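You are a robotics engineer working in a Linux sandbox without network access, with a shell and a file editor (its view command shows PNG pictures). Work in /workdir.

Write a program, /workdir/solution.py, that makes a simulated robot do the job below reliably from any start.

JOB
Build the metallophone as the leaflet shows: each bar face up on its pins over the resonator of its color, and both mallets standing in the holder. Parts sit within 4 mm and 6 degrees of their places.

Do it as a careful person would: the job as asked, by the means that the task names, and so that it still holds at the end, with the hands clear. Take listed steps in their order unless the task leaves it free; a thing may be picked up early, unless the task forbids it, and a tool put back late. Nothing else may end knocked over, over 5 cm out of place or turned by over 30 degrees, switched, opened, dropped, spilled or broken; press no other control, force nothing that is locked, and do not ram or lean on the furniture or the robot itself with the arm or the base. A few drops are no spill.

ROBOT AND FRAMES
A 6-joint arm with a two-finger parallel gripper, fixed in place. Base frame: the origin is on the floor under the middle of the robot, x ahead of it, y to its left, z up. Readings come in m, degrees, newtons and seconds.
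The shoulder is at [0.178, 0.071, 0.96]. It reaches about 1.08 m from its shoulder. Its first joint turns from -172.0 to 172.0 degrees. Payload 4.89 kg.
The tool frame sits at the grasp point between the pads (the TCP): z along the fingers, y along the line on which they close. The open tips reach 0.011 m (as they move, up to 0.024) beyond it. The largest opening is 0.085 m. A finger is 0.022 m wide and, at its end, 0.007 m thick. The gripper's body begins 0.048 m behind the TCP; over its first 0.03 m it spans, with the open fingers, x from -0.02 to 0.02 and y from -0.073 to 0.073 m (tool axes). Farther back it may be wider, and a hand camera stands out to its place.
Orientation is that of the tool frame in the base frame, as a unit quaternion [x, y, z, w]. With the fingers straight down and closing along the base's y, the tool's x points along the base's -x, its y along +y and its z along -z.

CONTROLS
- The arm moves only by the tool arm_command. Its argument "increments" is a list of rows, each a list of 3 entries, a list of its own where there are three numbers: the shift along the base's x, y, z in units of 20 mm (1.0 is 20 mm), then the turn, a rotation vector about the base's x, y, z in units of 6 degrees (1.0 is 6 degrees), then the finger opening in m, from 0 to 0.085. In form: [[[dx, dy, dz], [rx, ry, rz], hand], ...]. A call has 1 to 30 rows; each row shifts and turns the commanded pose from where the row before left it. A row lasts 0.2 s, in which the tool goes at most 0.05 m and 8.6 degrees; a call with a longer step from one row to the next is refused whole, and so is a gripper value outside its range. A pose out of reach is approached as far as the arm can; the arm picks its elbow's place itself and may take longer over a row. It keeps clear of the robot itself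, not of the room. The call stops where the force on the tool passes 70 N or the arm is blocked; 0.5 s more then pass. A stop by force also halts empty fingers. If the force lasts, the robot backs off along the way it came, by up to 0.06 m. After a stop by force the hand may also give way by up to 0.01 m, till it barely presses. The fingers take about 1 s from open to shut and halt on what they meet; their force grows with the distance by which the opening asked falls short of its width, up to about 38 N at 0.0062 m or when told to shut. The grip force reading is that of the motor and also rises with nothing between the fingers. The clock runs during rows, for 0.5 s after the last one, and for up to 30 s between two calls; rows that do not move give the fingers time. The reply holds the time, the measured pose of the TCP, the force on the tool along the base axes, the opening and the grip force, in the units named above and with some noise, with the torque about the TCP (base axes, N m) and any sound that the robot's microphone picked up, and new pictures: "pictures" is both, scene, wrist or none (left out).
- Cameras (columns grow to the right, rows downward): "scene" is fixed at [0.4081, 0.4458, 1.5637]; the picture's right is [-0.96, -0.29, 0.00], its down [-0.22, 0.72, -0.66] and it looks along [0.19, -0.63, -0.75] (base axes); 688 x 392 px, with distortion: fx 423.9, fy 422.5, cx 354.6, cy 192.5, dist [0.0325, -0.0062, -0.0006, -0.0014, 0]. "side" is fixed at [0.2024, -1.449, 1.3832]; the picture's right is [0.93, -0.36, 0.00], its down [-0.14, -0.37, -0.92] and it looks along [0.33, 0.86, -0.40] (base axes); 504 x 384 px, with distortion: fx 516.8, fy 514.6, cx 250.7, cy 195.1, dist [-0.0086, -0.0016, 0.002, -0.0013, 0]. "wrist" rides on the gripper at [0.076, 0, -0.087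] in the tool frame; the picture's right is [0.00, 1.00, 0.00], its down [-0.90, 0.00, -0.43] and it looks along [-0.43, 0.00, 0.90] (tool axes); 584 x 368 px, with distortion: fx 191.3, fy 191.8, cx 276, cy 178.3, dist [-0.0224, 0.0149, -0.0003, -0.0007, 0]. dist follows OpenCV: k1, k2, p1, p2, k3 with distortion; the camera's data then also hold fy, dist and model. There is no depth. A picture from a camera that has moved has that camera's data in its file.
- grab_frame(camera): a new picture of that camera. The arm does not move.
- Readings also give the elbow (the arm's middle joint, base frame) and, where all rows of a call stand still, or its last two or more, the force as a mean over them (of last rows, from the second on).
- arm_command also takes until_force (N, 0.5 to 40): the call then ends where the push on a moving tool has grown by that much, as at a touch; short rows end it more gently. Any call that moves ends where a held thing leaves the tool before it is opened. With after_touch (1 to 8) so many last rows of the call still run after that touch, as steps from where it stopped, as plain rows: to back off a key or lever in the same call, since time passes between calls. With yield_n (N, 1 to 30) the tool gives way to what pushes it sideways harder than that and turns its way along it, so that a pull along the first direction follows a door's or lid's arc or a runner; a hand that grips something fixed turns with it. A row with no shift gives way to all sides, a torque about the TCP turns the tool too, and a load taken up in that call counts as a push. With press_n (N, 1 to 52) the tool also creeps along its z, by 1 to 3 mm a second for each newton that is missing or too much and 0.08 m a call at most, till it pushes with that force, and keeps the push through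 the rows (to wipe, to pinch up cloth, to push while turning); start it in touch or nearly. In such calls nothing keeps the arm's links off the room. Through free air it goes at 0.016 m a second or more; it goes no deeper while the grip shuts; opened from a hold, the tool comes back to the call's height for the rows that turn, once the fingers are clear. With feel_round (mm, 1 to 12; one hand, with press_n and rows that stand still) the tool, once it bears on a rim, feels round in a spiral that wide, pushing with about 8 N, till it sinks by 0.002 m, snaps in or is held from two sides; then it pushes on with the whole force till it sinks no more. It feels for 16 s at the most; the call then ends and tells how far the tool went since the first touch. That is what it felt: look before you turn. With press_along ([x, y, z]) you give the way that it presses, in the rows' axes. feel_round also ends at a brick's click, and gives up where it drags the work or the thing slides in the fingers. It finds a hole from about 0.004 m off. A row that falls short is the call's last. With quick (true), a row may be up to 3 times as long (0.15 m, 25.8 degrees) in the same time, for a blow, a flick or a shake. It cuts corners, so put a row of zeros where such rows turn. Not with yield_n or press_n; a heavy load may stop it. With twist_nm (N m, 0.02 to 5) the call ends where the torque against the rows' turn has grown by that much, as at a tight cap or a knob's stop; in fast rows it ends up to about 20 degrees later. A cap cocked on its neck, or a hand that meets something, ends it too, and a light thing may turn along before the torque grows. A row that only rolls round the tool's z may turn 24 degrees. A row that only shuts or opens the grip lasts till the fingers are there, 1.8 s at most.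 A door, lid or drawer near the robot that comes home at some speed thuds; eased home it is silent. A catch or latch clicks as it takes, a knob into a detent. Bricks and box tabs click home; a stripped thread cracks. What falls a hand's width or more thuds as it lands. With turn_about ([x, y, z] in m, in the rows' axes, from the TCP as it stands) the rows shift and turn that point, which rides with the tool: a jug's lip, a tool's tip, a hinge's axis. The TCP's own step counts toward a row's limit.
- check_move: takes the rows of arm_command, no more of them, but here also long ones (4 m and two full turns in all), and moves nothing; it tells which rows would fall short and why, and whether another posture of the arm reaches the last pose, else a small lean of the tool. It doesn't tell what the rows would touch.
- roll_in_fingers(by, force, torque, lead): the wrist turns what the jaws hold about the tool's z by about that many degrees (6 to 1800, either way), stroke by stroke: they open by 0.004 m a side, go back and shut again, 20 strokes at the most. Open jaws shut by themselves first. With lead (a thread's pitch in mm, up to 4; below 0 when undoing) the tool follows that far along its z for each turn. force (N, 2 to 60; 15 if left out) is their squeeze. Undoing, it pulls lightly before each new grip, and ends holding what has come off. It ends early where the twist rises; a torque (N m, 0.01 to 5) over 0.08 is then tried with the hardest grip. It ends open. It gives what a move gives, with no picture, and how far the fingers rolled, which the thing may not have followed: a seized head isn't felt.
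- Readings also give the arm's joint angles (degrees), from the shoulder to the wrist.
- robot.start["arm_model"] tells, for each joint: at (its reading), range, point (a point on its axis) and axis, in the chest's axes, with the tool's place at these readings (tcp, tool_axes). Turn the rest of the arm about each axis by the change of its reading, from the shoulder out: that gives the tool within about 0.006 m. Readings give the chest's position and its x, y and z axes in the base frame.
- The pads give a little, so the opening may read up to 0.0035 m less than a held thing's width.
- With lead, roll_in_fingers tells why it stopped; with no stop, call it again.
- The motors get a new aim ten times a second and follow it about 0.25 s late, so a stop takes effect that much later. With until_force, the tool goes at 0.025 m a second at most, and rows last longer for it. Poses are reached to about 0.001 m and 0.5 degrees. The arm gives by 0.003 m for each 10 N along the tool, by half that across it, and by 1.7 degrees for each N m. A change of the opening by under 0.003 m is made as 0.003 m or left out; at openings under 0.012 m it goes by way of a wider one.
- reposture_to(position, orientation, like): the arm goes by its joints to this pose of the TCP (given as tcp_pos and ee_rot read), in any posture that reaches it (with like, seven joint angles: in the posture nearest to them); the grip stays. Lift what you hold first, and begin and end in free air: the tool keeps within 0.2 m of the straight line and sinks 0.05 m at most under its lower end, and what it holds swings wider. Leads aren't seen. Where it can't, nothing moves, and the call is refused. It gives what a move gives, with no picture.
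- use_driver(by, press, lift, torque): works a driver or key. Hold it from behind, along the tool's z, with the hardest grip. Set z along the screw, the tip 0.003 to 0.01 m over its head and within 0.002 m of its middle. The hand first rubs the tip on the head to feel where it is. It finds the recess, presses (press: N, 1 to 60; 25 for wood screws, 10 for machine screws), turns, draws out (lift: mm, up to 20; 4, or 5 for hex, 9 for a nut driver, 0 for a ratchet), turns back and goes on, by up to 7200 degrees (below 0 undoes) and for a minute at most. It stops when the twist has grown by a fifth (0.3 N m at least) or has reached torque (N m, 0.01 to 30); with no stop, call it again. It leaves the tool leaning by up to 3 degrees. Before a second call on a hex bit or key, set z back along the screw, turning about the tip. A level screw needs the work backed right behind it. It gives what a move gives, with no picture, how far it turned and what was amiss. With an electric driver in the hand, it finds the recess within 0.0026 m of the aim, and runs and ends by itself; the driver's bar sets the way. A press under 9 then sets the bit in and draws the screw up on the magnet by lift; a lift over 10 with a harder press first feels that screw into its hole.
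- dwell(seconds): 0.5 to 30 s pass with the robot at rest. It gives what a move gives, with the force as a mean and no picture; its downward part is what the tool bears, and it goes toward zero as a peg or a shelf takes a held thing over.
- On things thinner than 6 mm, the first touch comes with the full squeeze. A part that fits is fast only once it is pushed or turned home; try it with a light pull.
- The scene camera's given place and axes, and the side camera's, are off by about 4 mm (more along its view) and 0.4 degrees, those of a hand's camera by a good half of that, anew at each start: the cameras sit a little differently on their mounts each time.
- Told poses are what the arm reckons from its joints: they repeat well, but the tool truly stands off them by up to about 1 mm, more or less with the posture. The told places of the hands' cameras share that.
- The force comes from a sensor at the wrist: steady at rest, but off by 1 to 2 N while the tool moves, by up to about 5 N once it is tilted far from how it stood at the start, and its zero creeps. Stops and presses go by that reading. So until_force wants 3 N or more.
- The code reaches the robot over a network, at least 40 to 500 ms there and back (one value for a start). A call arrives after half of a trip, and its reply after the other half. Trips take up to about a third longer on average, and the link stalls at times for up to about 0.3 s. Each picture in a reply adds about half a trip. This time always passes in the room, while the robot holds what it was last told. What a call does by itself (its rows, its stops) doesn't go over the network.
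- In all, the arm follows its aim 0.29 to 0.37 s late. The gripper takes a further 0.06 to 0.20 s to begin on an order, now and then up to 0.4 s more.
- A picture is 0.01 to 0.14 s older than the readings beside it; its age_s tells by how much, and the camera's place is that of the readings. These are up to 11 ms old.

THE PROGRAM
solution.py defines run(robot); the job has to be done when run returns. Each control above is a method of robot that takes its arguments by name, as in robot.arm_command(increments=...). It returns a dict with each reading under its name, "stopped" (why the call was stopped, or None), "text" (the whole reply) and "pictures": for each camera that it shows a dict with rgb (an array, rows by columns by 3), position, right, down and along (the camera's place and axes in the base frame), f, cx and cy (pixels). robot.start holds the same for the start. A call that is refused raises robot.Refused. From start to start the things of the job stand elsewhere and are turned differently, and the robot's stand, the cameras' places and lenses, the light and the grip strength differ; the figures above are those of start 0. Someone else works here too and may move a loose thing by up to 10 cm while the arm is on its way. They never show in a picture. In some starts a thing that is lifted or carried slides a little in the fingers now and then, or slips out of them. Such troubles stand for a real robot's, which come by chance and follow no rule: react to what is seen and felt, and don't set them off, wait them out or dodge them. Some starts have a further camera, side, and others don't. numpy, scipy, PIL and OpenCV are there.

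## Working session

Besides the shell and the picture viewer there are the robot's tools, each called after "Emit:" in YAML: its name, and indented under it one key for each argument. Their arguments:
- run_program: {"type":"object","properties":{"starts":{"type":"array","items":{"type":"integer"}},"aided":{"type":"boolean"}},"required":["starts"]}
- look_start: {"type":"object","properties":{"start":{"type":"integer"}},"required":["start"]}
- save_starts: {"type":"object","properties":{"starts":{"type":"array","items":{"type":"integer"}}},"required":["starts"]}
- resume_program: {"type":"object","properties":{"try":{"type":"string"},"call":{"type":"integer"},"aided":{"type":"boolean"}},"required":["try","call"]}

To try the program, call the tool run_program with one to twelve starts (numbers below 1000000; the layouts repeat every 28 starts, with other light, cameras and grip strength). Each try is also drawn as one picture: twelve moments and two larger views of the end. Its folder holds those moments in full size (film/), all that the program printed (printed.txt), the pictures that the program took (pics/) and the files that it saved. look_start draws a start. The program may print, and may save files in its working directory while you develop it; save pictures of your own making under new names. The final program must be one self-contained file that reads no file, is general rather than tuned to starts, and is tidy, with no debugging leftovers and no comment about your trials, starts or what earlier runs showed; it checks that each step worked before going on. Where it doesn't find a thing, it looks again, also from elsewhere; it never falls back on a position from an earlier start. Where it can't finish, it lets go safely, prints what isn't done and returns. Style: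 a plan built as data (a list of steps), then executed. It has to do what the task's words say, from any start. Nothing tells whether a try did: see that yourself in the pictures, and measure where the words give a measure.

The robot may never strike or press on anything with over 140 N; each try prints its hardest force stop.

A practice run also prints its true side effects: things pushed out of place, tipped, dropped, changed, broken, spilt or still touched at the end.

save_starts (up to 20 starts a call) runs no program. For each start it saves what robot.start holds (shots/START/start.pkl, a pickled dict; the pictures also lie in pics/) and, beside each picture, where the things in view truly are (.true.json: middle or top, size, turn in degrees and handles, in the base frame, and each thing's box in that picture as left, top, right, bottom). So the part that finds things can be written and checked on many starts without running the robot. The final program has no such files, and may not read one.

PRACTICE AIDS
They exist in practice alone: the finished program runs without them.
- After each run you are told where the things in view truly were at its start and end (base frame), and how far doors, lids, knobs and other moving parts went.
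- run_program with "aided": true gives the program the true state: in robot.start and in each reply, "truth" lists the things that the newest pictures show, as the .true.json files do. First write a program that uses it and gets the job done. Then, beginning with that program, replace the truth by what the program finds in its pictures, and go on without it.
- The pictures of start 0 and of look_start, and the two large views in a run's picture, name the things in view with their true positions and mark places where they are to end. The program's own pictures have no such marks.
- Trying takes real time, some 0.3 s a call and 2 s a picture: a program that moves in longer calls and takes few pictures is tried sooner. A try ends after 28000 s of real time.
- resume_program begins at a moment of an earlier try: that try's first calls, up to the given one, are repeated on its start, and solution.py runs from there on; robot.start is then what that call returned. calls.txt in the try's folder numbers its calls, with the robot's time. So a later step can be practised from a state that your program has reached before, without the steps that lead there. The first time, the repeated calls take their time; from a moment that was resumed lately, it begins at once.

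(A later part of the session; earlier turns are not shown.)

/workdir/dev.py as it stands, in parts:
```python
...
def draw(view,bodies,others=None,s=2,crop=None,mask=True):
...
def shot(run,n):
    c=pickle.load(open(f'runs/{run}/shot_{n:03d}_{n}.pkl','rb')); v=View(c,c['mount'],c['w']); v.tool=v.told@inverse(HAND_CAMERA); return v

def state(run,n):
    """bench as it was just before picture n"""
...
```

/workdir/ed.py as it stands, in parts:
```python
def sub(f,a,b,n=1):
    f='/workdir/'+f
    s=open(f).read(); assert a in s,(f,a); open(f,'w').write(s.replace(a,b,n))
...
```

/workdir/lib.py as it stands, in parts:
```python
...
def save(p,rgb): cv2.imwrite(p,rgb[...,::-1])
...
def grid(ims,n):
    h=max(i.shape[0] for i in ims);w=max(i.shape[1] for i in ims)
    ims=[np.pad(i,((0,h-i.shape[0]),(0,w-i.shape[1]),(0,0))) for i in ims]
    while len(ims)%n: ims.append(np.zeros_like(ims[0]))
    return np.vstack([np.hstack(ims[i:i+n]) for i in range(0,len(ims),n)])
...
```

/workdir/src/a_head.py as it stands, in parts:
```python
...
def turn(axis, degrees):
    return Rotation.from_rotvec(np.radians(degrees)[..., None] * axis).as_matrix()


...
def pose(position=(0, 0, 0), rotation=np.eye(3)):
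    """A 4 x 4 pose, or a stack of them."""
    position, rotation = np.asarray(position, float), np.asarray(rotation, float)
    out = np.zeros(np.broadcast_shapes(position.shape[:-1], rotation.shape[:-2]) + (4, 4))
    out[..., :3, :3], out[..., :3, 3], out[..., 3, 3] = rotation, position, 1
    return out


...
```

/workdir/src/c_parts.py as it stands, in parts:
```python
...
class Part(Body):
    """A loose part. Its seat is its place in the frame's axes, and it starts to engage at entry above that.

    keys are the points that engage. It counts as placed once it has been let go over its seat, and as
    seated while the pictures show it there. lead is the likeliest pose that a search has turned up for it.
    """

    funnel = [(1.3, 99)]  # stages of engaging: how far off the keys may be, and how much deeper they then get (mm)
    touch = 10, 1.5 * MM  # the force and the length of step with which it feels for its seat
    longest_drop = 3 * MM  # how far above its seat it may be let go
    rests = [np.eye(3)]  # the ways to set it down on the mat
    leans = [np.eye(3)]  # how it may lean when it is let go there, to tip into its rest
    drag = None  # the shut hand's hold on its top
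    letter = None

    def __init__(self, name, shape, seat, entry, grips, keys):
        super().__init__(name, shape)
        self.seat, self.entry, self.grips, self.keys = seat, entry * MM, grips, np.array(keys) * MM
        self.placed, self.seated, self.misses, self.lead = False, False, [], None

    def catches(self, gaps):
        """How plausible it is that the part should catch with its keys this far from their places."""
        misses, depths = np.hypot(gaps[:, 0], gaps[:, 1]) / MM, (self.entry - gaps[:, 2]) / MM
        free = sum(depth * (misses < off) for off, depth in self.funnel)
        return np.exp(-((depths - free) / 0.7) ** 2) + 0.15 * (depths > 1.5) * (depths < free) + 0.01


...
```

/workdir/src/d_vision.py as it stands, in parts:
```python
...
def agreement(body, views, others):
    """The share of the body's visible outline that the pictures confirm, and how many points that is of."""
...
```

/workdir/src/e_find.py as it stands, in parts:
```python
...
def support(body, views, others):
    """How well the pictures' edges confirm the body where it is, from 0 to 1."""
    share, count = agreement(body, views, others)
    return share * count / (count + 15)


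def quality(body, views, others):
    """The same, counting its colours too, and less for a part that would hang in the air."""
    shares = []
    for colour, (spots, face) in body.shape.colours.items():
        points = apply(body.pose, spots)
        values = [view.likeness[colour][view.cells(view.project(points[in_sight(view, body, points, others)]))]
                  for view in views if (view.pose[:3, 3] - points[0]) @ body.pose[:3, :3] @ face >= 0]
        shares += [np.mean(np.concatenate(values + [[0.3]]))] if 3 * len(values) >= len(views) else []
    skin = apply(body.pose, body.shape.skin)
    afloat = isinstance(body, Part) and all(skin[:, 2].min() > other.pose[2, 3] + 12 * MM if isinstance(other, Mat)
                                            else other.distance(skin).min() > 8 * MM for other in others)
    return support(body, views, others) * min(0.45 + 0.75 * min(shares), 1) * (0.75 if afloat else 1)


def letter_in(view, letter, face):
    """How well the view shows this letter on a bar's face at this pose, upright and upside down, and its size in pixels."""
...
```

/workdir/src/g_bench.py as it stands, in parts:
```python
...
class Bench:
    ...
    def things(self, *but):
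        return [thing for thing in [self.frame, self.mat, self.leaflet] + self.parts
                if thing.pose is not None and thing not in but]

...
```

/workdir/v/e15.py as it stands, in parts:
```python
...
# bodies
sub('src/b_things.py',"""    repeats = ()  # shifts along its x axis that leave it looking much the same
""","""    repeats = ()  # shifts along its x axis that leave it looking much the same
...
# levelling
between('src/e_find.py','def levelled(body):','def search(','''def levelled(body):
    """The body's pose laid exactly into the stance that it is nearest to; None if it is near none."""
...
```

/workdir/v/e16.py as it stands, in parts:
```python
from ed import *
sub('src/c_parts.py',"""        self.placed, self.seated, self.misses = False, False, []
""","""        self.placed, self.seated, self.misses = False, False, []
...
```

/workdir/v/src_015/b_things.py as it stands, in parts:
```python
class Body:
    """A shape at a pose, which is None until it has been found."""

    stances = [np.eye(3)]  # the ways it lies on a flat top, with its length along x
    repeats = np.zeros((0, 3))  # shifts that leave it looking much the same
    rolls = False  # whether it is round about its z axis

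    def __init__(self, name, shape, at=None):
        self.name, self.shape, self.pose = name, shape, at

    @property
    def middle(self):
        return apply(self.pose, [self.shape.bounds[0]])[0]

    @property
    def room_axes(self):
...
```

```bash
cd /workdir && cat lg.sh && grep -nE 'STEP|DROP|TROUBLE|GIVEN|find |drag' runs/017_start3/log.txt | cut -c1-170 | sed -n 25,200p
```

```text
#!/bin/bash
# lg.sh run 'from step' [lines] [c]: log from a step on; with c, the calls too
F='^   (off|c[0-9])|^register|^follow'; [ -n "$4" ] && F='^   off|^register|^follow'
sed -n "/STEP.*$2/,\$p" /workdir/runs/$1/log.txt | grep -vE "$F" | sed -E "s/\{'pictures': 'wrist'\}//; s/; the commanded pose.*//; s/ +/ /g" | cut -c1-${W:-150} | head -${3:-40}
71:find green resonator 0.83 [ -82.1 -254.1   29.8] 0.0
72:find blue resonator 0.67 [ -82.5 -434.1   26.9] 0.0
73:find purple resonator 0.77 [ -21.8 -374.4   22.5] 0.0
74:find pink resonator 0.73 [ -82.  -314.1   20.4] 0.0
75:find white resonator 0.7 [ -22.3 -254.4   19.5] 0.0
76:find E bar 0.49 [-213.5  -26.     3.1] 177.7
77:find near mallet 0.75 [  35.8 -345.7   15.6] 90.0
78:find orange resonator 0.65 [ -82.  -374.2   35.4] 0.0
79:find E bar 0.57 [-213.3  -25.4    2.2] 180.0
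80:find orange resonator 0.65 [ -82.  -374.2   35.4] 0.0
81:find E bar 0.47 [-213.8  -25.5    3.8] 180.0
116:find E bar 0.75 [ 80.5 312.   10.9] 0.0
117:STEP fit the red resonator
145:STEP fit the orange resonator
173:STEP fit the yellow resonator
187:DROP at row 7 of 19
190:TROUBLE dropped on purpose
205:find yellow resonator 0.72 [  16.6 -325.    24. ] 69.0
233:STEP fit the green resonator
312:STEP fit the blue resonator
345:STEP fit the purple resonator
375:STEP fit the pink resonator
403:STEP fit the white resonator
431:STEP fit the far pin rail
440:DROP at row 9 of 13
443:TROUBLE dropped on purpose
461:find far pin rail 0.0 False False
462:find far pin rail 0.82 [  8.7  -4.5 103.5] 0.0
492:STEP fit the near pin rail
501:DROP at row 3 of 9
504:TROUBLE dropped on purpose
522:find near pin rail 0.92 [-189.9  -17.8   15.3] 0.0
552:STEP fit the low C bar
580:STEP fit the D bar
608:STEP fit the E bar
636:STEP fit the F bar
645:DROP at row 17 of 18
648:TROUBLE dropped on purpose
666:find F bar 0.3 [-2.3 33.4 22.1] 58.9
667:find F bar 0.85 [-11.1  35.  100.9] 18.4
695:STEP fit the G bar
723:STEP fit the A bar
732:DROP at row 11 of 18
735:TROUBLE dropped on purpose
753:find A bar 0.0 False False
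754:find A bar 0.72 [  9.9 119.4 108.6] 16.1
782:STEP fit the B bar
791:DROP at row 8 of 18
794:TROUBLE dropped on purpose
812:find B bar 0.0 False False
813:find B bar 0.18 [-70.8 135.4 221.6] 124.5
814:find B bar 0.23 [-68.6 130.5 225.5] 123.7
815:find B bar 0.2 [-67.2 134.4 227.2] 124.0
849:find B bar 0.22 [-62.9 137.4 233.9] 125.0
850:find B bar 0.22 [-60.  145.1 237.5] 124.9
851:find B bar 0.2 [-60.1 145.4 237.3] 124.9
852:find B bar 0.2 [-57.9 152.  240. ] 126.3
865:find B bar 0.19 [-58.6 148.8 239. ] 125.8
866:find B bar 0.2 [-58.8 149.2 240.1] 123.7
867:find B bar 0.22 [-59.4 147.7 239.8] 123.0
868:find B bar 0.44 [-71.1 198.9  65.7] 60.8
869:TROUBLE it was not found
887:find B bar 0.72 [-70.8 198.7  65.4] 60.9
917:STEP fit the high C bar
926:DROP at row 13 of 17
929:TROUBLE dropped on purpose
944:find high C bar 0.0 False False
945:find high C bar 0.79 [ -62.1 -202.7   43.4] 144.7
973:STEP fit the far mallet
982:DROP at row 14 of 26
985:TROUBLE dropped on purpose
1000:find far mallet 0.46 [ 108.  -221.3   -3.4] 90.0
1001:find far mallet 0.15 [ -17.6 -367.7  208.3] 90.0
1002:find far mallet 0.13 [ -21.3 -361.1  212.6] 93.1
1003:find far mallet 0.14 [ -23.8 -363.8  215.6] 93.8
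1037:find far mallet 0.14 [ -38.3 -371.8  222.1] 101.5
1038:find far mallet 0.12 [ -25.8 -375.2  218.9] 100.2
1039:find far mallet 0.12 [ -33.7 -374.1  220.4] 101.0
1040:find far mallet 0.14 [ -30.2 -373.8  221.8] 101.7
1050:find far mallet 0.04 [ -31.8 -373.3  222.5] 102.6
1051:find far mallet 0.04 [ -30.1 -373.5  221.2] 105.6
1052:find far mallet 0.04 [ -28.5 -372.9  221.8] 101.9
1053:find far mallet 0.05 [ -30.9 -372.7  220.3] 101.4
1054:TROUBLE it was not found
1069:find far mallet 0.54 [ 100.9 -224.7    6. ] 87.9
1070:find far mallet 0.81 [  51.6 -246.    47. ] 113.5
1115:STEP fit the near mallet
1124:DROP at row 20 of 27
1127:TROUBLE dropped on purpose
1142:find near mallet 0.83 [ -20.9 -239.6   14. ] 84.8
```

View /workdir/runs/017_start3/film.png

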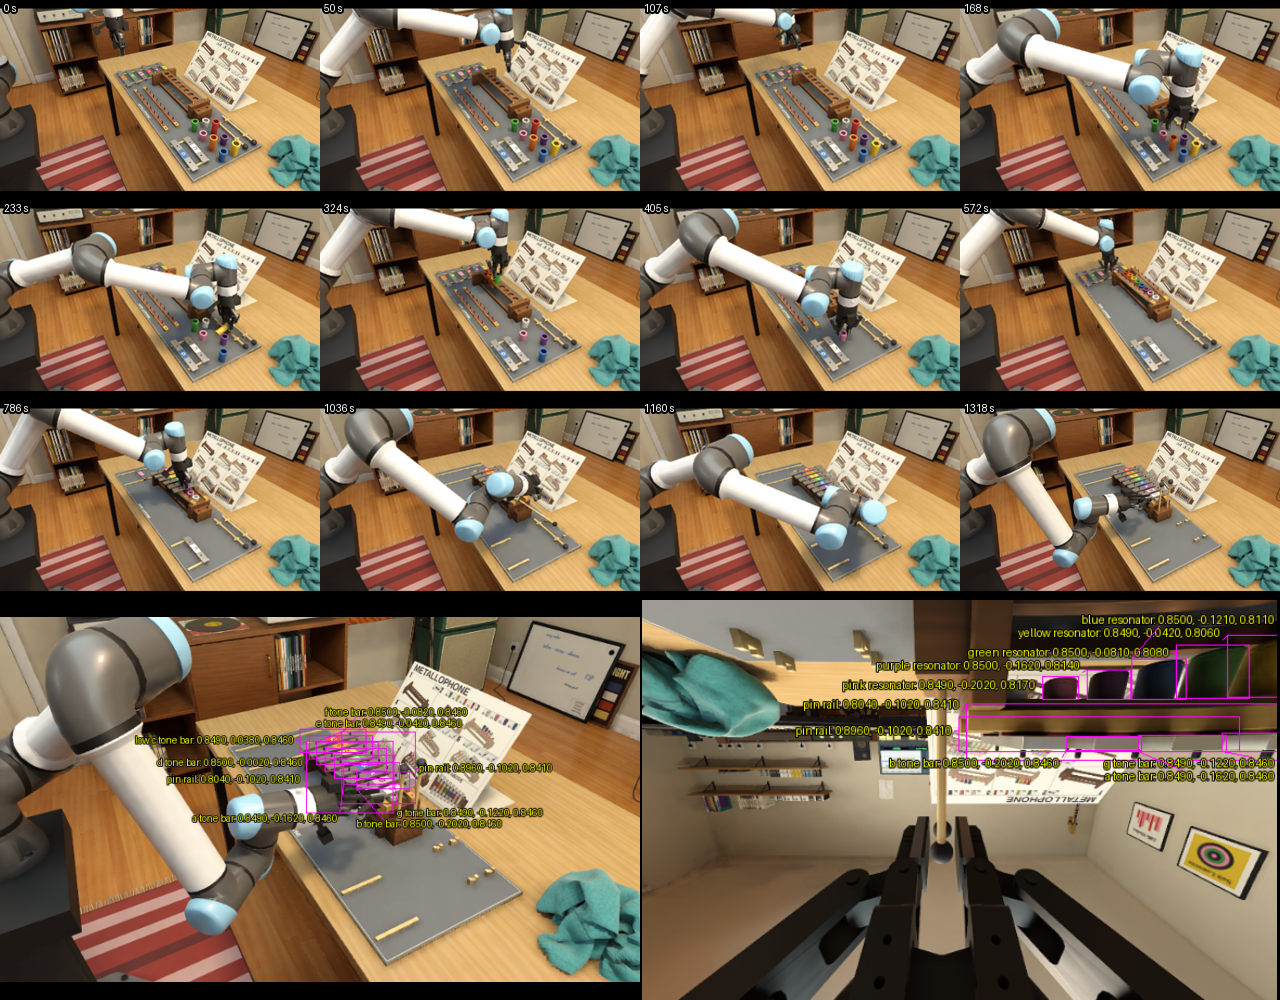

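```bash
cd /workdir; grep -nE 'find |pic' runs/017_start3/log.txt | cut -c1-120 | sed -n 1,60p; cat v/f4.py; cat v/g1.py; cat dev.py
```

```text
3:   c2 t=2.9 n=1 p=[ 733.1  100.5 1109. ] f=[-0.2, 0.0, -0.2] w=85.1 g=0.0 {'pictures': 'wrist'}   pic1
6:   c4 t=7.7 n=1 p=[ 733.2 -151.9 1108.5] f=[0.3, 0.3, -0.3] w=85.1 g=0.1 {'pictures': 'wrist'}   pic2
9:   c6 t=10.8 n=1 p=[ 732.4 -402.7 1109.2] f=[0.5, 0.4, 0.0] w=85.1 g=0.1 {'pictures': 'wrist'}   pic3
10:find frame 0.74
11:find frame 0.74
12:find frame 0.74
13:find leaflet 0.61
14:find leaflet 0.61
15:find leaflet 0.61
16:find mat 0.76
17:find mat 0.75
18:find mat 0.76
21:   c8 t=27.4 n=1 p=[ 737.4 -450.6  913.8] f=[0.1, 0.5, 0.2] w=85.1 g=0.2 {'pictures': 'wrist'}   pic4
24:   c10 t=29.5 n=1 p=[ 840.  -450.9  917. ] f=[0.4, 0.0, -0.6] w=85.1 g=0.1 {'pictures': 'wrist'}   pic5
27:   c12 t=33.3 n=1 p=[ 645.4 -121.6  914.5] f=[1.4, -0.5, -0.4] w=85.1 g=0.1 {'pictures': 'wrist'}   pic6
30:   c14 t=37.0 n=1 p=[737.7 209.2 912.2] f=[-0.2, 0.0, -0.2] w=85.1 g=0.0 {'pictures': 'wrist'}   pic7
33:   c16 t=39.3 n=1 p=[865.5 209.2 919. ] f=[0.6, 0.1, -0.4] w=85.1 g=0.0 {'pictures': 'wrist'}   pic8
36:   c18 t=43.6 n=1 p=[846.4 192.7 898.9] f=[0.3, -0.1, -1.2] w=85.1 g=0.0 {'pictures': 'wrist'}   pic9
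39:   c20 t=46.9 n=1 p=[846.6 -55.2 947.1] f=[0.2, -0.1, -1.6] w=85.1 g=0.0 {'pictures': 'wrist'}   pic10
42:   c22 t=50.4 n=1 p=[896.  -97.6 925.5] f=[0.2, -0.4, -0.1] w=85.1 g=0.1 {'pictures': 'wrist'}   pic11
47:   c25 t=59.2 n=1 p=[ 697.9 -106.9  899.5] f=[0.2, 0.5, 0.8] w=85.1 g=0.0 {'pictures': 'wrist'}   pic12
50:   c27 t=61.7 n=1 p=[ 846.4 -156.3  947.8] f=[0.1, 0.7, 1.7] w=85.1 g=0.0 {'pictures': 'wrist'}   pic13
56:find low C bar 0.78 [-31.8 312.1  11.3] 0.0
57:find D bar 0.84 [-200.1  311.8   12.5] 0.0
58:find E bar 0.52 [ 81.8 312.1  11.3] 0.0
59:find F bar 0.9 [-144.1  311.7   12.3] 0.0
60:find G bar 0.91 [-199.9 -347.9   11.8] 0.0
61:find A bar 0.68 [ 25.  312.2  10.4] 0.0
62:find B bar 0.73 [-88.1 311.9  11.9] 0.0
63:find high C bar 0.86 [-143.9 -348.    11.8] 0.0
64:find far pin rail 0.87 [-135.1  -17.6   17.5] 0.0
65:find near pin rail 0.85 [-190.1  -17.7   17.8] 0.0
66:find far mallet 0.76 [  83.2 -346.    15.6] 90.0
67:find near mallet 0.6 [-35.3 -61.3  16.9] 87.9
68:find red resonator 0.79 [ -22.  -314.2   39.6] 0.0
69:find orange resonator 0.62 [ -82.  -374.2   35.4] 0.0
70:find yellow resonator 0.69 [ -22.  -434.7   31.1] 0.0
71:find green resonator 0.83 [ -82.1 -254.1   29.8] 0.0
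72:find blue resonator 0.67 [ -82.5 -434.1   26.9] 0.0
73:find purple resonator 0.77 [ -21.8 -374.4   22.5] 0.0
74:find pink resonator 0.73 [ -82.  -314.1   20.4] 0.0
75:find white resonator 0.7 [ -22.3 -254.4   19.5] 0.0
76:find E bar 0.49 [-213.5  -26.     3.1] 177.7
77:find near mallet 0.75 [  35.8 -345.7   15.6] 90.0
78:find orange resonator 0.65 [ -82.  -374.2   35.4] 0.0
79:find E bar 0.57 [-213.3  -25.4    2.2] 180.0
80:find orange resonator 0.65 [ -82.  -374.2   35.4] 0.0
81:find E bar 0.47 [-213.8  -25.5    3.8] 180.0
85:   c29 t=95.9 n=1 p=[ 749.  -433.5  910.4] f=[0.1, 0.2, 0.1] w=85.1 g=0.0 {'pictures': 'wrist'}   pic14
88:   c31 t=98.0 n=1 p=[ 851.8 -433.3  914.5] f=[0.6, -0.2, -0.5] w=85.1 g=0.0 {'pictures': 'wrist'}   pic15
91:   c33 t=101.8 n=1 p=[ 656.7 -103.1  912.1] f=[1.3, -0.8, -0.3] w=85.1 g=0.0 {'pictures': 'wrist'}   pic16
94:   c35 t=105.3 n=1 p=[748.1 226.2 909.8] f=[0.4, 0.2, -0.3] w=85.1 g=0.0 {'pictures': 'wrist'}   pic17
97:   c37 t=107.8 n=1 p=[875.2 225.5 915.3] f=[0.3, -0.2, -0.4] w=85.1 g=0.0 {'pictures': 'wrist'}   pic18
100:   c39 t=112.2 n=1 p=[857.9 209.  896.7] f=[0.6, -0.3, -1.1] w=85.1 g=0.1 {'pictures': 'wrist'}   pic19
103:   c41 t=115.3 n=1 p=[857.3 -37.3 944.6] f=[0.6, -0.4, -1.4] w=85.1 g=0.2 {'pictures': 'wrist'}   pic20
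106:   c43 t=118.8 n=1 p=[907.4 -80.7 921.5] f=[-0.1, 0.4, 0.1] w=85.1 g=0.0 {'pictures': 'wrist'}   pic21
111:   c46 t=127.7 n=1 p=[708.4 -88.1 896.3] f=[0.3, 0.2, 1.1] w=85.1 g=0.2 {'pictures': 'wrist'}   pic22
114:   c48 t=130.2 n=1 p=[ 858.  -138.9  945.2] f=[0.0, 0.5, 1.3] w=85.1 g=0.0 {'pictures': 'wrist'}   pic23
116:find E bar 0.75 [ 80.5 312.   10.9] 0.0
121:   c50 t=141.1 n=1 p=[ 821.4 -412.   890.8] f=[0.5, 0.3, 0.2] w=46.5 g=0.1 {'pictures': 'wrist'}   pic24
import sys,time
from dev import *
import dev,os
def survey_shots(r):
    last=0
    for l in open(f'runs/{r}/log.txt'):
        if l.startswith(('calibrated','TROUBLE')): break
        m=re.search(r'pic(\d+)$',l.strip())
        if m: last=int(m.group(1))
    return range(1,last+1)
def run(r):
    s=int(r.split('start')[1]); mount=np.eye(4)
    if r[:3]=='007': views=[View(c,mount,c['w']) for c in shots(r).values()]; k=2
    else:
        views=[shot(r,n) for n in survey_shots(r)]; k=2
        for v in views: v.mount=mount
    st=load(s) if s<34 else pickle.load(open(f'runs/{r}/start.pkl','rb'))
    fixed=[View(st['pictures'][c]) for c in('scene','side') if c in st['pictures']]
    parts=[*map(Tube,range(8)),Rail(1),Rail(-1),*map(Bar,range(8)),Mallet(1),Mallet(-1)]
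    b=Bench(parts); Q={}; t0=time.time()
    def d(w,*a):
        if w=='find': Q[a[0]]=a[1]
    dev.dbg=d
    b.random=np.random.default_rng(int(os.environ.get('SEED',0)))
    ok=b.find_fixtures(views[:k]+fixed); q=Q['frame']
    if not ok: print(r,'FIXTURES NOT FOUND',Q); return
    ok=b.refine_fixtures(views); q2=support(b.frame,views,b.things())
    if os.environ.get('QUICK'): parts=[]
    else: b.find_missing(views,LIKELY); b.calibrate(views)
    o=np.r_[origin(s%28),0]+[.75,-.252,.749]; T=truth(s%28)
    line=f'{r} t={time.time()-t0:.0f} fq{q:.2f}>{q2:.2f} F{((b.frame.pose[:3,3]-o)*1e3).round(1)} m{(mount[:3,3]*1e3).round(1)} '
    for p in [b.mat,b.leaflet]+parts:
        n=p.name
        if p.pose is None: line+=f'| {n} LOST q{Q[n]} '; continue
        nm=n.lower().replace(' bar',' tone bar').replace('far ','').replace('near ','')
        e=[np.linalg.norm(p.middle-b.frame.pose[:3,3]+o-t['centre'])*1e3 for t in T if t['name']==nm]; tl=angle(p.pose[:3,2],Z)
        if e and min(e)<2.5 and Q[n]>.6 and tl<1.5: continue
        nom={'mat':[(-62,-18,-4)],'leaflet':[(252,-19,105)],'high c tone bar':[(-144,-350,11)],'mallet':[(36,-346,14),(84,-346,14)]}.get(nm)
        rel=(p.middle-b.frame.pose[:3,3])*1e3
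        if nom and np.linalg.norm(rel-nom,axis=1).min()<(12 if n=='leaflet' else 4) and Q[n]>.6 and (nm!='mallet' or abs(tl-90)<.1): continue
        line+=f'| {n[:6]} q{Q[n]:.2f} '+(f'e{min(e):.0f}' if e else str(rel.round()))+f' t{tl:.1f} '
    print(line,flush=True)
    if parts: pickle.dump(({p.name:p.pose for p in b.things()},mount),open(f'v/fd_{r}.pkl','wb'))
from multiprocessing import Pool
cv2.setNumThreads(1)
R=[r for r in sorted(os.listdir('runs')) if any(r.startswith(a) for a in sys.argv[1:])]
with Pool(2) as p: p.map(run,R,1)
# offline relocation of a dropped part: g1.py run:first-last:partname
from dev import *
import sys,time,dev
def d(w,*a):
    if w=='find': print('  ',w,*a)
dev.dbg=d
ims=[]
for a in sys.argv[1:]:
    r,ns=a.split(':'); n0,n1=map(int,ns.split('-'))
    b,v=state(r,n0); views=[shot(r,n) for n in range(n0,n1+1)]; p=b.part; p.pose=None
    T=np.array([v.pose for v in views]); place=np.mean([t[:3,3]+t[:3,2]*(b.level-t[2,3])/t[2,2] for t in T],0)
    t0=time.time(); b.find_missing(views,SURE,b.region(place,(.3,.3))); print(a,p.name,round(time.time()-t0),'s')
    if p.pose is None: p.pose=p.lead
    else:
        t0=time.time(); c,sp=choose_take(b,p)
        if c.grip is None: print('   no grip')
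        else:
            goal=b.seat_of(p) if c.rest is None else c.rest; t1,t2=p.pose@c.grip.tools[c.take],goal@c.grip.tools[c.leave]
            print(f'   carry {c.cost:.1f} stops {c.grip.stops} gcost {c.grip.cost:.1f} tilt {angle(t1[:3,2],-Z):.0f}>{angle(t2[:3,2],-Z):.0f} goal tilt {angle(goal[:3,2],Z):.0f}',(goal[:3,3]-b.frame.pose[:3,3]).round(3),c.drop,round(time.time()-t0),'s')
    ims+=[draw(v,[p],b.things(),s=1,mask=False) for v in views[:3]]
save('v/a.png',grid(ims,3))
import glob,pickle,numpy as np,cv2,re
from lib import *
def dbg(*a): pass
for f in sorted(glob.glob('src/*.py')):
    exec(compile(open(f).read(),f,'exec'))
np.set_printoptions(precision=4,suppress=True,linewidth=160)
def shots(run): return {re.sub(r'.*shot_\d+_|\.pkl','',f):pickle.load(open(f,'rb')) for f in sorted(glob.glob(f'runs/{run}/shot_*.pkl'))}
def draw(view,bodies,others=None,s=2,crop=None,mask=True):
    im=view.rgb.copy()
    if mask: im[view.free==0]=im[view.free==0]*.6+[0,0,90]
    im=big(im.clip(0,255).astype(np.uint8),s)
    for b in bodies:
        if b.pose is None: continue
        e=visible_edges(view,b,others if others is not None else bodies)
        for u,v in view.project(apply(b.pose,e.places)):
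            cv2.circle(im,(int(((u+.5)*s-.5)*8),int(((v+.5)*s-.5)*8)),int(4*s*.9),(0,255,255),-1,cv2.LINE_AA,3)
    if crop: x0,y0,x1,y1=[int(c*s) for c in crop]; im=im[y0:y1,x0:x1]
    return im
def mmdeg(T): return np.round(step_of(T) * [1e3, 1e3, 1e3, 57.296, 57.296, 57.296], 2)
def nominal(F,n):
    parts=[*map(Tube,range(8)),Rail(1),Rail(-1),*map(Bar,range(8)),Mallet(1),Mallet(-1)]
    b=Bench(parts); b.frame.pose=pose(F); b.level=F[2]
    for p in parts[:n]: p.pose=b.seat_of(p); p.seated=True
    return b
def shot(run,n):
    c=pickle.load(open(f'runs/{run}/shot_{n:03d}_{n}.pkl','rb')); v=View(c,c['mount'],c['w']); v.tool=v.told@inverse(HAND_CAMERA); return v

def state(run,n):
    """bench as it was just before picture n"""
    c=pickle.load(open(f'runs/{run}/shot_{n:03d}_{n}.pkl','rb')); s=c['state']
    b=Bench([*map(Tube,range(8)),Rail(1),Rail(-1),*map(Bar,range(8)),Mallet(1),Mallet(-1)]); b.level=s['level']
    for t in [b.frame,b.mat,b.leaflet]+b.parts: t.pose=s['poses'].get(t.name)
    for p in b.parts: p.seated=p.name in s['seated']
    v=shot(run,n); b.part=next((p for p in b.parts if p.name==s['part']),None); b.in_hand=s['in_hand']
    if b.in_hand is not None: b.part.pose=v.tool@b.in_hand
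    return b,v
```

```bash
cd /workdir && cat src/d_vision.py
```

```text
# ---------------------------------------------------------------- pictures and edge fitting

# name: (hue, its tolerance, range of saturation, range of value)
COLOURS = {'red': (5, 9, (0.42, 2), (0.12, 2)), 'orange': (23, 9, (0.52, 2), (0.2, 2)),
           'yellow': (48, 13, (0.45, 2), (0.2, 2)), 'green': (109, 25, (0.22, 2), (0.06, 2)),
           'blue': (217, 20, (0.25, 2), (0.08, 2)), 'purple': (288, 28, (0.18, 2), (0.06, 2)),
           'pink': (338, 18, (0.14, 0.58), (0.2, 2)), 'white': (0, 999, (-1, 0.2), (0.5, 2)),
           'maple': (38, 22, (0.15, 0.7), (0.25, 2)), 'walnut': (24, 11, (0.2, 0.75), (0.1, 0.85)),
           'black': (0, 999, (-1, 2), (-1, 0.33)), 'grey': (0, 999, (-1, 0.3), (0.15, 0.75)),
           'metal': (0, 999, (-1, 0.22), (0.25, 2))}


def blot(mask, pixels):
    hull = cv2.convexHull(np.round(pixels).astype(np.int32))
    cv2.fillConvexPoly(mask, hull, 0)
    cv2.polylines(mask, [hull], True, 0, 4)


class View:
    """A picture with its camera. For the hand's camera, mount is how far it sits off its told place."""

    def __init__(self, picture, mount=None, opening=None):
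        self.rgb = np.asarray(picture['rgb'], np.float32)
        axes = np.array([picture['right'], picture['down'], picture['along']], float).T
        self.told = pose(picture['position'], Rotation.from_matrix(axes).as_matrix())
        self.focal = np.array([picture['f'], picture.get('fy', picture['f'])])
        self.centre = np.array([picture['cx'], picture['cy']])
        self.dist = np.array(picture.get('dist', np.zeros(5)), float)
        self.mount, self.slack = mount, np.eye(4)
        self.clear = np.zeros(self.rgb.shape[:2], np.uint8)
        self.clear[3:-3, 3:-3] = 1
        for corners in [] if opening is None else hand_blocks(opening):
            local = apply(inverse(HAND_CAMERA @ self.mount), corners)
            blot(self.clear, local[:, :2] / np.maximum(local[:, 2:], 5 * MM) * self.focal + self.centre)
        self.free = self.clear

    def leave_out(self, bodies):
        """From now on, ignore what these bodies cover as well as what the hand covers."""
        self.free = self.clear.copy()
        for body in bodies:
            pixels = self.project(apply(body.pose, body.shape.skin))
            if self.shows(pixels).any():
                blot(self.free, pixels[np.abs(pixels - self.centre).max(1) < 450])

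    @property
    def pose(self):
        return self.told @ self.slack if self.mount is None else self.told @ self.slack @ self.mount

    def project(self, points):
        """Pixels of these points; far outside the picture for those that the lens cannot see."""
        T = self.pose
        local = (points - T[:3, 3]) @ T[:3, :3]
        depth = np.maximum(local[..., 2], 1e-4)
        x, y = np.clip(local[..., 0] / depth, -9, 9), np.clip(local[..., 1] / depth, -9, 9)
        k1, k2, p1, p2, k3 = self.dist
        square = x * x + y * y
        bounded = np.minimum(square, 4)
        gain = 1 + bounded * (k1 + bounded * (k2 + bounded * k3))
        u = x * gain + 2 * p1 * x * y + p2 * (square + 2 * x * x)
        v = y * gain + 2 * p2 * x * y + p1 * (square + 2 * y * y)
        return np.where(local[..., 2:] > 1e-3, np.stack([u, v], -1) * self.focal + self.centre, -999.0)

    def cells(self, pixels):
        height, width = self.free.shape
        return np.clip(pixels[..., 1] + 0.5, 0, height - 1).astype(int), np.clip(pixels[..., 0] + 0.5, 0, width - 1).astype(int)

    def shows(self, pixels):
        return self.free[self.cells(pixels)] > 0

    @cached_property
    def likeness(self):
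        """For each named colour, how well each pixel matches it, with the picture's greys made neutral."""
        pixels = self.rgb[self.clear > 0] + 1
        top = pixels.max(1)
        greys = np.r_[pixels[(pixels.min(1) > 0.7 * top) & (top > 50) & (top < 235)], np.ones((99, 3))]
        cast = np.median(greys / greys.mean(1, keepdims=True), 0)
        hue, saturation, value = cv2.split(cv2.cvtColor((self.rgb / cast / 255).astype(np.float32), cv2.COLOR_RGB2HSV))

        def within(amount, low, high):
            return np.clip(np.minimum(amount - low, high - amount) / 0.12 + 0.5, 0, 1)

        glare = 0.3 * (self.rgb.max(2) > 250)
        return {name: np.maximum(np.exp(-(((hue - middle + 180) % 360 - 180) / width) ** 4)
                                 * within(saturation, *saturations) * within(value, *values), glare).astype(np.float16)
                for name, (middle, width, saturations, values) in COLOURS.items()}

    @cached_property
    def edge_gaps(self):
        """For eight directions, how many pixels it is to the nearest edge that runs that way."""
        smooth = cv2.GaussianBlur(self.rgb, (0, 0), 0.7)
        du, dv = cv2.Sobel(smooth, cv2.CV_32F, 1, 0), cv2.Sobel(smooth, cv2.CV_32F, 0, 1)
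        edges = cv2.Canny(du.astype(np.int16), dv.astype(np.int16), 25, 50, L2gradient=True) * self.clear > 0
        doubled = np.arctan2(-2 * np.sum(du * dv, 2), np.sum(dv * dv - du * du, 2))
        return np.array([cv2.distanceTransform(np.uint8(~edges | (np.cos(doubled - k * np.pi / 4) < 0.75)), cv2.DIST_L2, 3)
                         for k in range(8)])

    def gaps(self, pixels, along):
        """How far it is from these pixels to the nearest edge that runs along these directions."""
        ways = np.round(np.arctan2(along[..., 1], along[..., 0]) * 8 / np.pi).astype(int) % 8
        return self.edge_gaps[(ways, *self.cells(pixels))]

    @cached_property
    def segments(self):
        """The straight edges in the picture, each as the rays to its two ends in the camera's axes."""
        channels = np.clip(self.rgb[..., ::2], 0, 255).astype(np.uint8)
        found = [cv2.createLineSegmentDetector().detect(channel)[0] for channel in cv2.split(channels)]
        ends = np.concatenate([lines for lines in found if lines is not None] + [np.zeros((1, 1, 4))]).reshape(-1, 2, 2)
        lens = np.array([[self.focal[0], 0, self.centre[0]], [0, self.focal[1], self.centre[1]], [0, 0, 1]])
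        flat = cv2.undistortPoints(ends.reshape(-1, 1, 2), lens, self.dist).reshape(-1, 2, 2)
        return np.dstack([flat, np.ones((len(flat), 2))])[np.linalg.norm(ends[:, 0] - ends[:, 1], axis=1) > 18]


def sample(image, pixels):
    """The image's values at these pixels, interpolated."""
    flat = pixels.reshape(-1, 2).astype(np.float32)
    padded = np.pad(flat, ((0, -len(flat) % 256 + 256), (0, 0))).reshape(-1, 256, 2)
    values = cv2.remap(image, padded, None, cv2.INTER_LINEAR, borderMode=cv2.BORDER_REPLICATE)
    return values.reshape(-1, *image.shape[2:])[:len(flat)].reshape(pixels.shape[:-1] + image.shape[2:])


def in_sight(view, body, points, others):
    """Which of these points of the body the view shows, with none of the others in front of them."""
    seen = view.shows(view.project(points))
    for other in others:
        if seen.any() and other is not body and other.pose is not None:
            seen[seen] = ~other.hides(view.pose[:3, 3], points[seen], 0.3 * MM)
    return seen


def visible_edges(view, body, others):
    """The body's edge points that this view shows, in the body's own frame."""
    eye = apply(inverse(body.pose), [view.pose[:3, 3]])[0]
    edges = body.shape.outline(eye)
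    seen = (edges.weights > 0) & in_sight(view, body, apply(body.pose, edges.places), others)
    seen[seen] = ~body.shape.hides(eye, edges.places[seen], 0.15 * MM)
    return Outline(*(column[seen] for column in edges))


Match = namedtuple('Match', 'points normals targets weights found')


def match_edges(view, body, others, reach):
    """For each visible edge point, the picture's edge that lies across it within about reach pixels."""
    edges = visible_edges(view, body, others)
    points = apply(body.pose, edges.places)
    pixels = view.project(points)
    along = view.project(points + 1e-4 * edges.tangents @ body.pose[:3, :3].T) - pixels
    outward = view.project(points + 1e-4 * edges.outs @ body.pose[:3, :3].T) - pixels
    spread = np.linalg.norm(along, axis=1) * 1e4 * np.linalg.norm(points - view.pose[:3, 3], axis=1) / view.focal[0]
    along = unit(along)
    normals = along[:, ::-1] * [1, -1]
    normals *= np.where(np.sum(normals * outward, 1) < 0, -1, 1)[:, None]

    steps = np.arange(-np.ceil(2 * reach) - 3, np.ceil(2 * reach) + 4) / 2
    line = pixels[:, None] + steps[:, None] * normals[:, None]
    profile = sum(sample(view.rgb, line + side * along[:, None]) for side in (-0.8, 0, 0.8)) / 3
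    change = profile[:, 3:] + profile[:, 2:-1] - profile[:, 1:-2] - profile[:, :-3]
    steps, light = (steps[1:-2] + steps[2:-1]) / 2, change.mean(2)
    strength = np.sqrt(light ** 2 + 2 * np.sum((change - light[..., None]) ** 2, 2)) / 2
    strength *= np.where(light * edges.tones[:, None] > 0, 0.15, 1)

    before, here, after = strength[:, :-2], strength[:, 1:-1], strength[:, 2:]
    merit = np.sqrt(here) * np.exp(-(steps[1:-1] / reach) ** 2) * ((here >= before) & (here > after))
    pick = (np.arange(len(points)), merit.argmax(1))
    before, here, after = before[pick], here[pick], after[pick]
    offset = steps[1:-1][pick[1]] + 0.25 * np.clip((after - before) / np.maximum(2 * here - before - after, 1e-6), -1, 1)
    found = np.clip((here - 2.5) / 7, 0, 1) * (merit[pick] > 0)
    return Match(edges.places, normals, pixels + offset[:, None] * normals, edges.weights * np.minimum(spread, 1), found)


def misfit(view, body, match):
    """How many pixels the matched points lie off their edges."""
    return np.sum((view.project(apply(body.pose, match.points)) - match.targets) * match.normals, 1)


def agreement(body, views, others):
    """The share of the body's visible outline that the pictures confirm, and how many points that is of."""
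    good = total = 0.0
    for view in views:
        match = match_edges(view, body, others, 2.0)
        ranges = np.linalg.norm(apply(body.pose, match.points) - view.pose[:3, 3], axis=1)
        weights = match.weights * np.minimum(view.focal[0] * 1.3 * MM / ranges, 1) ** 2
        good += np.sum(weights * match.found * np.exp(-(misfit(view, body, match) / 1.1) ** 2))
        total += weights.sum()
    return good / max(total, 1e-6), total


def spreads(shift, degrees):
    return np.r_[np.broadcast_to(shift, 3) * MM, np.radians(np.broadcast_to(degrees, 3))]


def fit(bodies, views, others, reaches, slack=None, mount=None, pivots=None):
    """Move bodies until their edges lie on those of the pictures.

    bodies maps each body to how far it may be off, along and about its own axes or those of its pivot.
    With slack, each camera may be off by that much, too; with mount, so may the hand camera's seat,
    in all views alike.
    """
    movers = [(body, 'pose', (pivots or {}).get(body, np.eye(4))) for body in bodies]
    movers += [(view, 'slack', np.eye(4)) for view in views if slack is not None]
    starts = [getattr(thing, name) @ pivot for thing, name, pivot in movers]
    priors = list(bodies.values()) + [slack] * (len(movers) - len(bodies)) + ([] if mount is None else [mount])
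    stiffness = 1 / np.concatenate(priors) ** 2
    for reach in reaches:
        matches = [(i, body, j, view, match_edges(view, body, others, reach))
                   for (i, body), (j, view) in product(enumerate(bodies), enumerate(views))]
        for width in (1.0 * reach, 0.6 * reach, 0.4 * reach):
            moved = [step_of(inverse(start) @ getattr(thing, name) @ pivot)
                     for (thing, name, pivot), start in zip(movers, starts)]
            moved += [] if mount is None else [step_of(views[0].mount)]
            hessian, pull = np.diag(stiffness), -stiffness * np.concatenate(moved)
            for i, body, j, view, match in matches:
                if not len(match.points):
                    continue
                points = apply(body.pose, match.points)
                pixels = view.project(points + 1e-5 * np.r_[np.zeros((1, 3)), np.eye(3)][:, None])
                error = np.sum((pixels[0] - match.targets) * match.normals, 1)
                slope = np.sum((pixels[1:] - pixels[0]) * match.normals, 2).T * 1e5
                frames = [(i, body.pose @ movers[i][2], 1)]
                frames += [] if slack is None else [(len(bodies) + j, view.told @ view.slack, -1)]
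                frames += [] if mount is None else [(len(movers), view.pose, -1)]
                rows = np.hstack([sign * np.c_[slope @ T[:3, :3], np.cross(points - T[:3, 3], slope) @ T[:3, :3]]
                                  for _, T, sign in frames])
                index = np.concatenate([6 * k + np.arange(6) for k, _, _ in frames])
                weight = match.weights * match.found / (1 + (error / width) ** 2) ** 2
                hessian[np.ix_(index, index)] += rows.T @ (rows * weight[:, None])
                pull[index] -= rows.T @ (weight * error)
            steps = np.linalg.solve(hessian, pull).reshape(-1, 6)
            for (thing, name, pivot), step in zip(movers, steps):
                setattr(thing, name, getattr(thing, name) @ pivot @ nudge(step) @ inverse(pivot))
            if mount is not None:
                views[0].mount[:] = views[0].mount @ nudge(steps[-1])
```

```bash
cd /workdir && export OMP_NUM_THREADS=1 && cat > v/q1.py <<'E'
from dev import *
r='017_start3'
b,v=state(r,14)
ims=[]
E=[p for p in b.parts if p.name=='E bar'][0]
E.pose=b.frame.pose@pose((.0805,.312,.015),turn(Z,-90))
for n in (1,7,8,9):
    v=shot(r,n); ims.append(draw(v,[E],b.things(),s=1,mask=False))
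    print(n,agreement(E,[v],b.things()))
for n in (6,12):
    v=shot(r,n); ims.append(draw(v,[],b.things(),s=1,mask=False))
save('v/a.png',grid(ims,2))
E
python v/q1.py; ls runs
```

```text
1 (np.float64(0.6379365985429432), np.float64(40.60871691865805))
7 (np.float64(0.6593976166599133), np.float64(85.2700809730338))
8 (np.float64(0.5080081784629675), np.float64(144.4646837718957))
9 (np.float64(0.3550210465011208), np.float64(168.3103107821269))
002_start1
004_start0
005_start17
005_start3
006_start13
006_start14
006_start18
006_start19
006_start22
006_start25
006_start27
006_start28
006_start29
006_start38
006_start4
006_start48
007_start13
007_start18
007_start20
007_start23
007_start38
007_start9
008_start3
009_start3
010_start3
011_start3
012_start3
013_start0
013_start25
013_start3
013_start9
014_start0
014_start10
014_start13
014_start19
014_start22
014_start25
014_start3
014_start9
015_start0
015_start47
015_start49
015_start57
016_start47
017_start3
```

View /workdir/v/a.png

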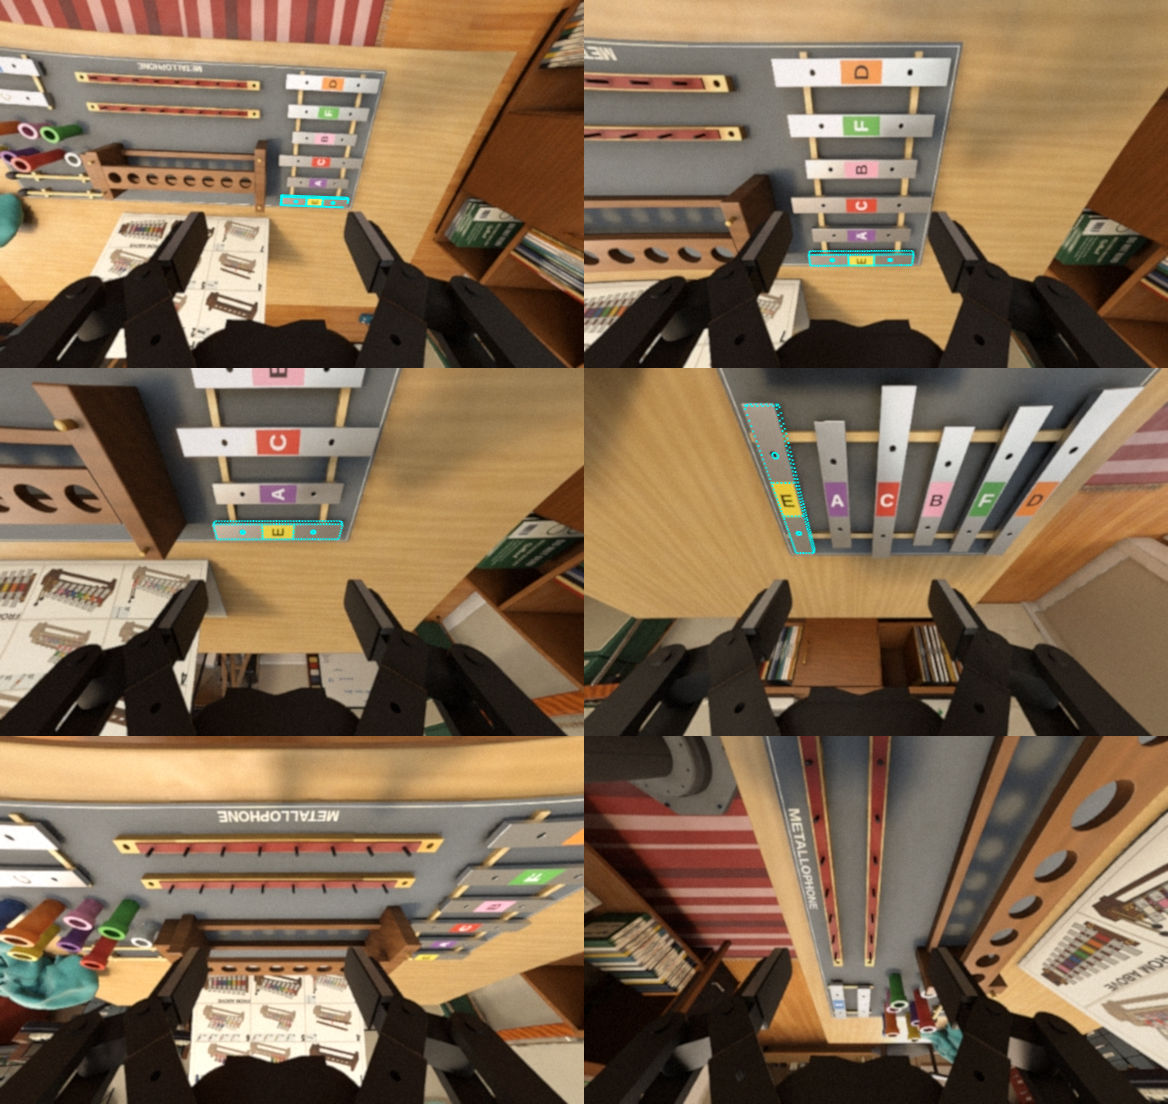

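```bash
cd /workdir && export OMP_NUM_THREADS=1 && grep -n 'find G bar' runs/016_start47/log.txt | head; python - <<'E'
from ed import *
sub('src/e_find.py','''    """The same, counting its colours too, and less for a part that would hang in the air."""
''','''    """The same, counting its colours and its letter too, and less for a part that would hang in the air."""
''')
sub('src/e_find.py','''    return support(body, views, others) * min(0.45 + 0.75 * min(shares), 1) * (0.75 if afloat else 1)
''','''    score = support(body, views, others) * min(0.45 + 0.75 * min(shares), 1) * (0.75 if afloat else 1)
    if body.letter:
        score *= 1.25 if max(letter_in(view, body.letter, body.pose)[0].max() for view in views) > 0.65 else 0.92
    return score
''')
sub('src/c_parts.py','''    drag = None  # the shut hand's hold on its top
    letter = None
''','''    drag = None  # the shut hand's hold on its top
''')
sub('src/b_shapes.py','''    rolls = False  # whether it is round about its z axis
''','''    rolls = False  # whether it is round about its z axis
    letter = None  # what is printed on its face
''')
E
sed -i "s/views=\[shot(r,n) for n in survey_shots(r)\]; k=2/views=[shot(r,n) for n in survey_shots(r)]; k=3 if r[:3]>'014' else 2/" v/f4.py
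time python v/f4.py 017 015_start0
```

```text
16:find G bar 0.5 [-225.6   -2.7   13.6] 90.0
17:find G bar 0.91 [-143.6 -185.1    3.7] 178.0
51:find G bar 0.89 [-145.4  -78.4    4.4] 0.0Traceback (most recent call last):
  File "<stdin>", line 15, in <module>
  File "/workdir/ed.py", line 3, in sub
    s=open(f).read(); assert a in s,(f,a); open(f,'w').write(s.replace(a,b,n))
                             ^^^^^^
AssertionError: ('/workdir/src/b_shapes.py', '    rolls = False  # whether it is round about its z axis\n')
multiprocessing.pool.RemoteTraceback: 
"""
Traceback (most recent call last):
  File "/workdir/v/f4.py", line 25, in run
    ok=b.find_fixtures(views[:k]+fixed); q=Q['frame']
  File "src/g_bench.py", line 85, in find_fixtures
    score = search(thing, guesses, views, region, self.things(thing), self.random)
  File "src/e_find.py", line 223, in search
    trials = [(quality(body, views, others), body.pose)]
               ~~~~~~~^^^^^^^^^^^^^^^^^^^^^
  File "src/e_find.py", line 155, in quality
    if body.letter:
       ^^^^^^^^^^^
AttributeError: 'Frame' object has no attribute 'letter'
"""

The above exception was the direct cause of the following exception:

Traceback (most recent call last):
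  File "/workdir/v/f4.py", line 47, in <module>
    with Pool(2) as p: p.map(run,R,1)
                       ~~~~~^^^^^^^^^
AttributeError: 'Frame' object has no attribute 'letter'

real	0m3.162s
user	0m5.417s
sys	0m0.411s
```

```bash
cd /workdir && export OMP_NUM_THREADS=1 && python - <<'E'
from ed import *
sub('src/b_things.py' if 'rolls = False' in open('src/b_things.py').read() else 'src/b_shapes.py','''    rolls = False  # whether it is round about its z axis
''','''    rolls = False  # whether it is round about its z axis
    letter = None  # what is printed on its face
''')
E
grep -n 'letter = None' src/*; time python v/f4.py 017 015_start0
```

```text
src/b_things.py:7:    letter = None  # what is printed on its face
017_start3 t=134 fq0.74>0.76 F[-2.   0.8 -0. ] m[ 0.8 -0.5  2.8] | white  q0.70 [ -22. -254.   20.] t0.0 | E bar LOST q0.22 
015_start0 t=136 fq0.69>0.80 F[0.8 1.2 0.4] m[ 0.   2.1 -0.6] | white  q0.58 [ 136. -121.   11.] t59.9 
real	2m16.559s
user	4m11.898s
sys	0m7.372s
```

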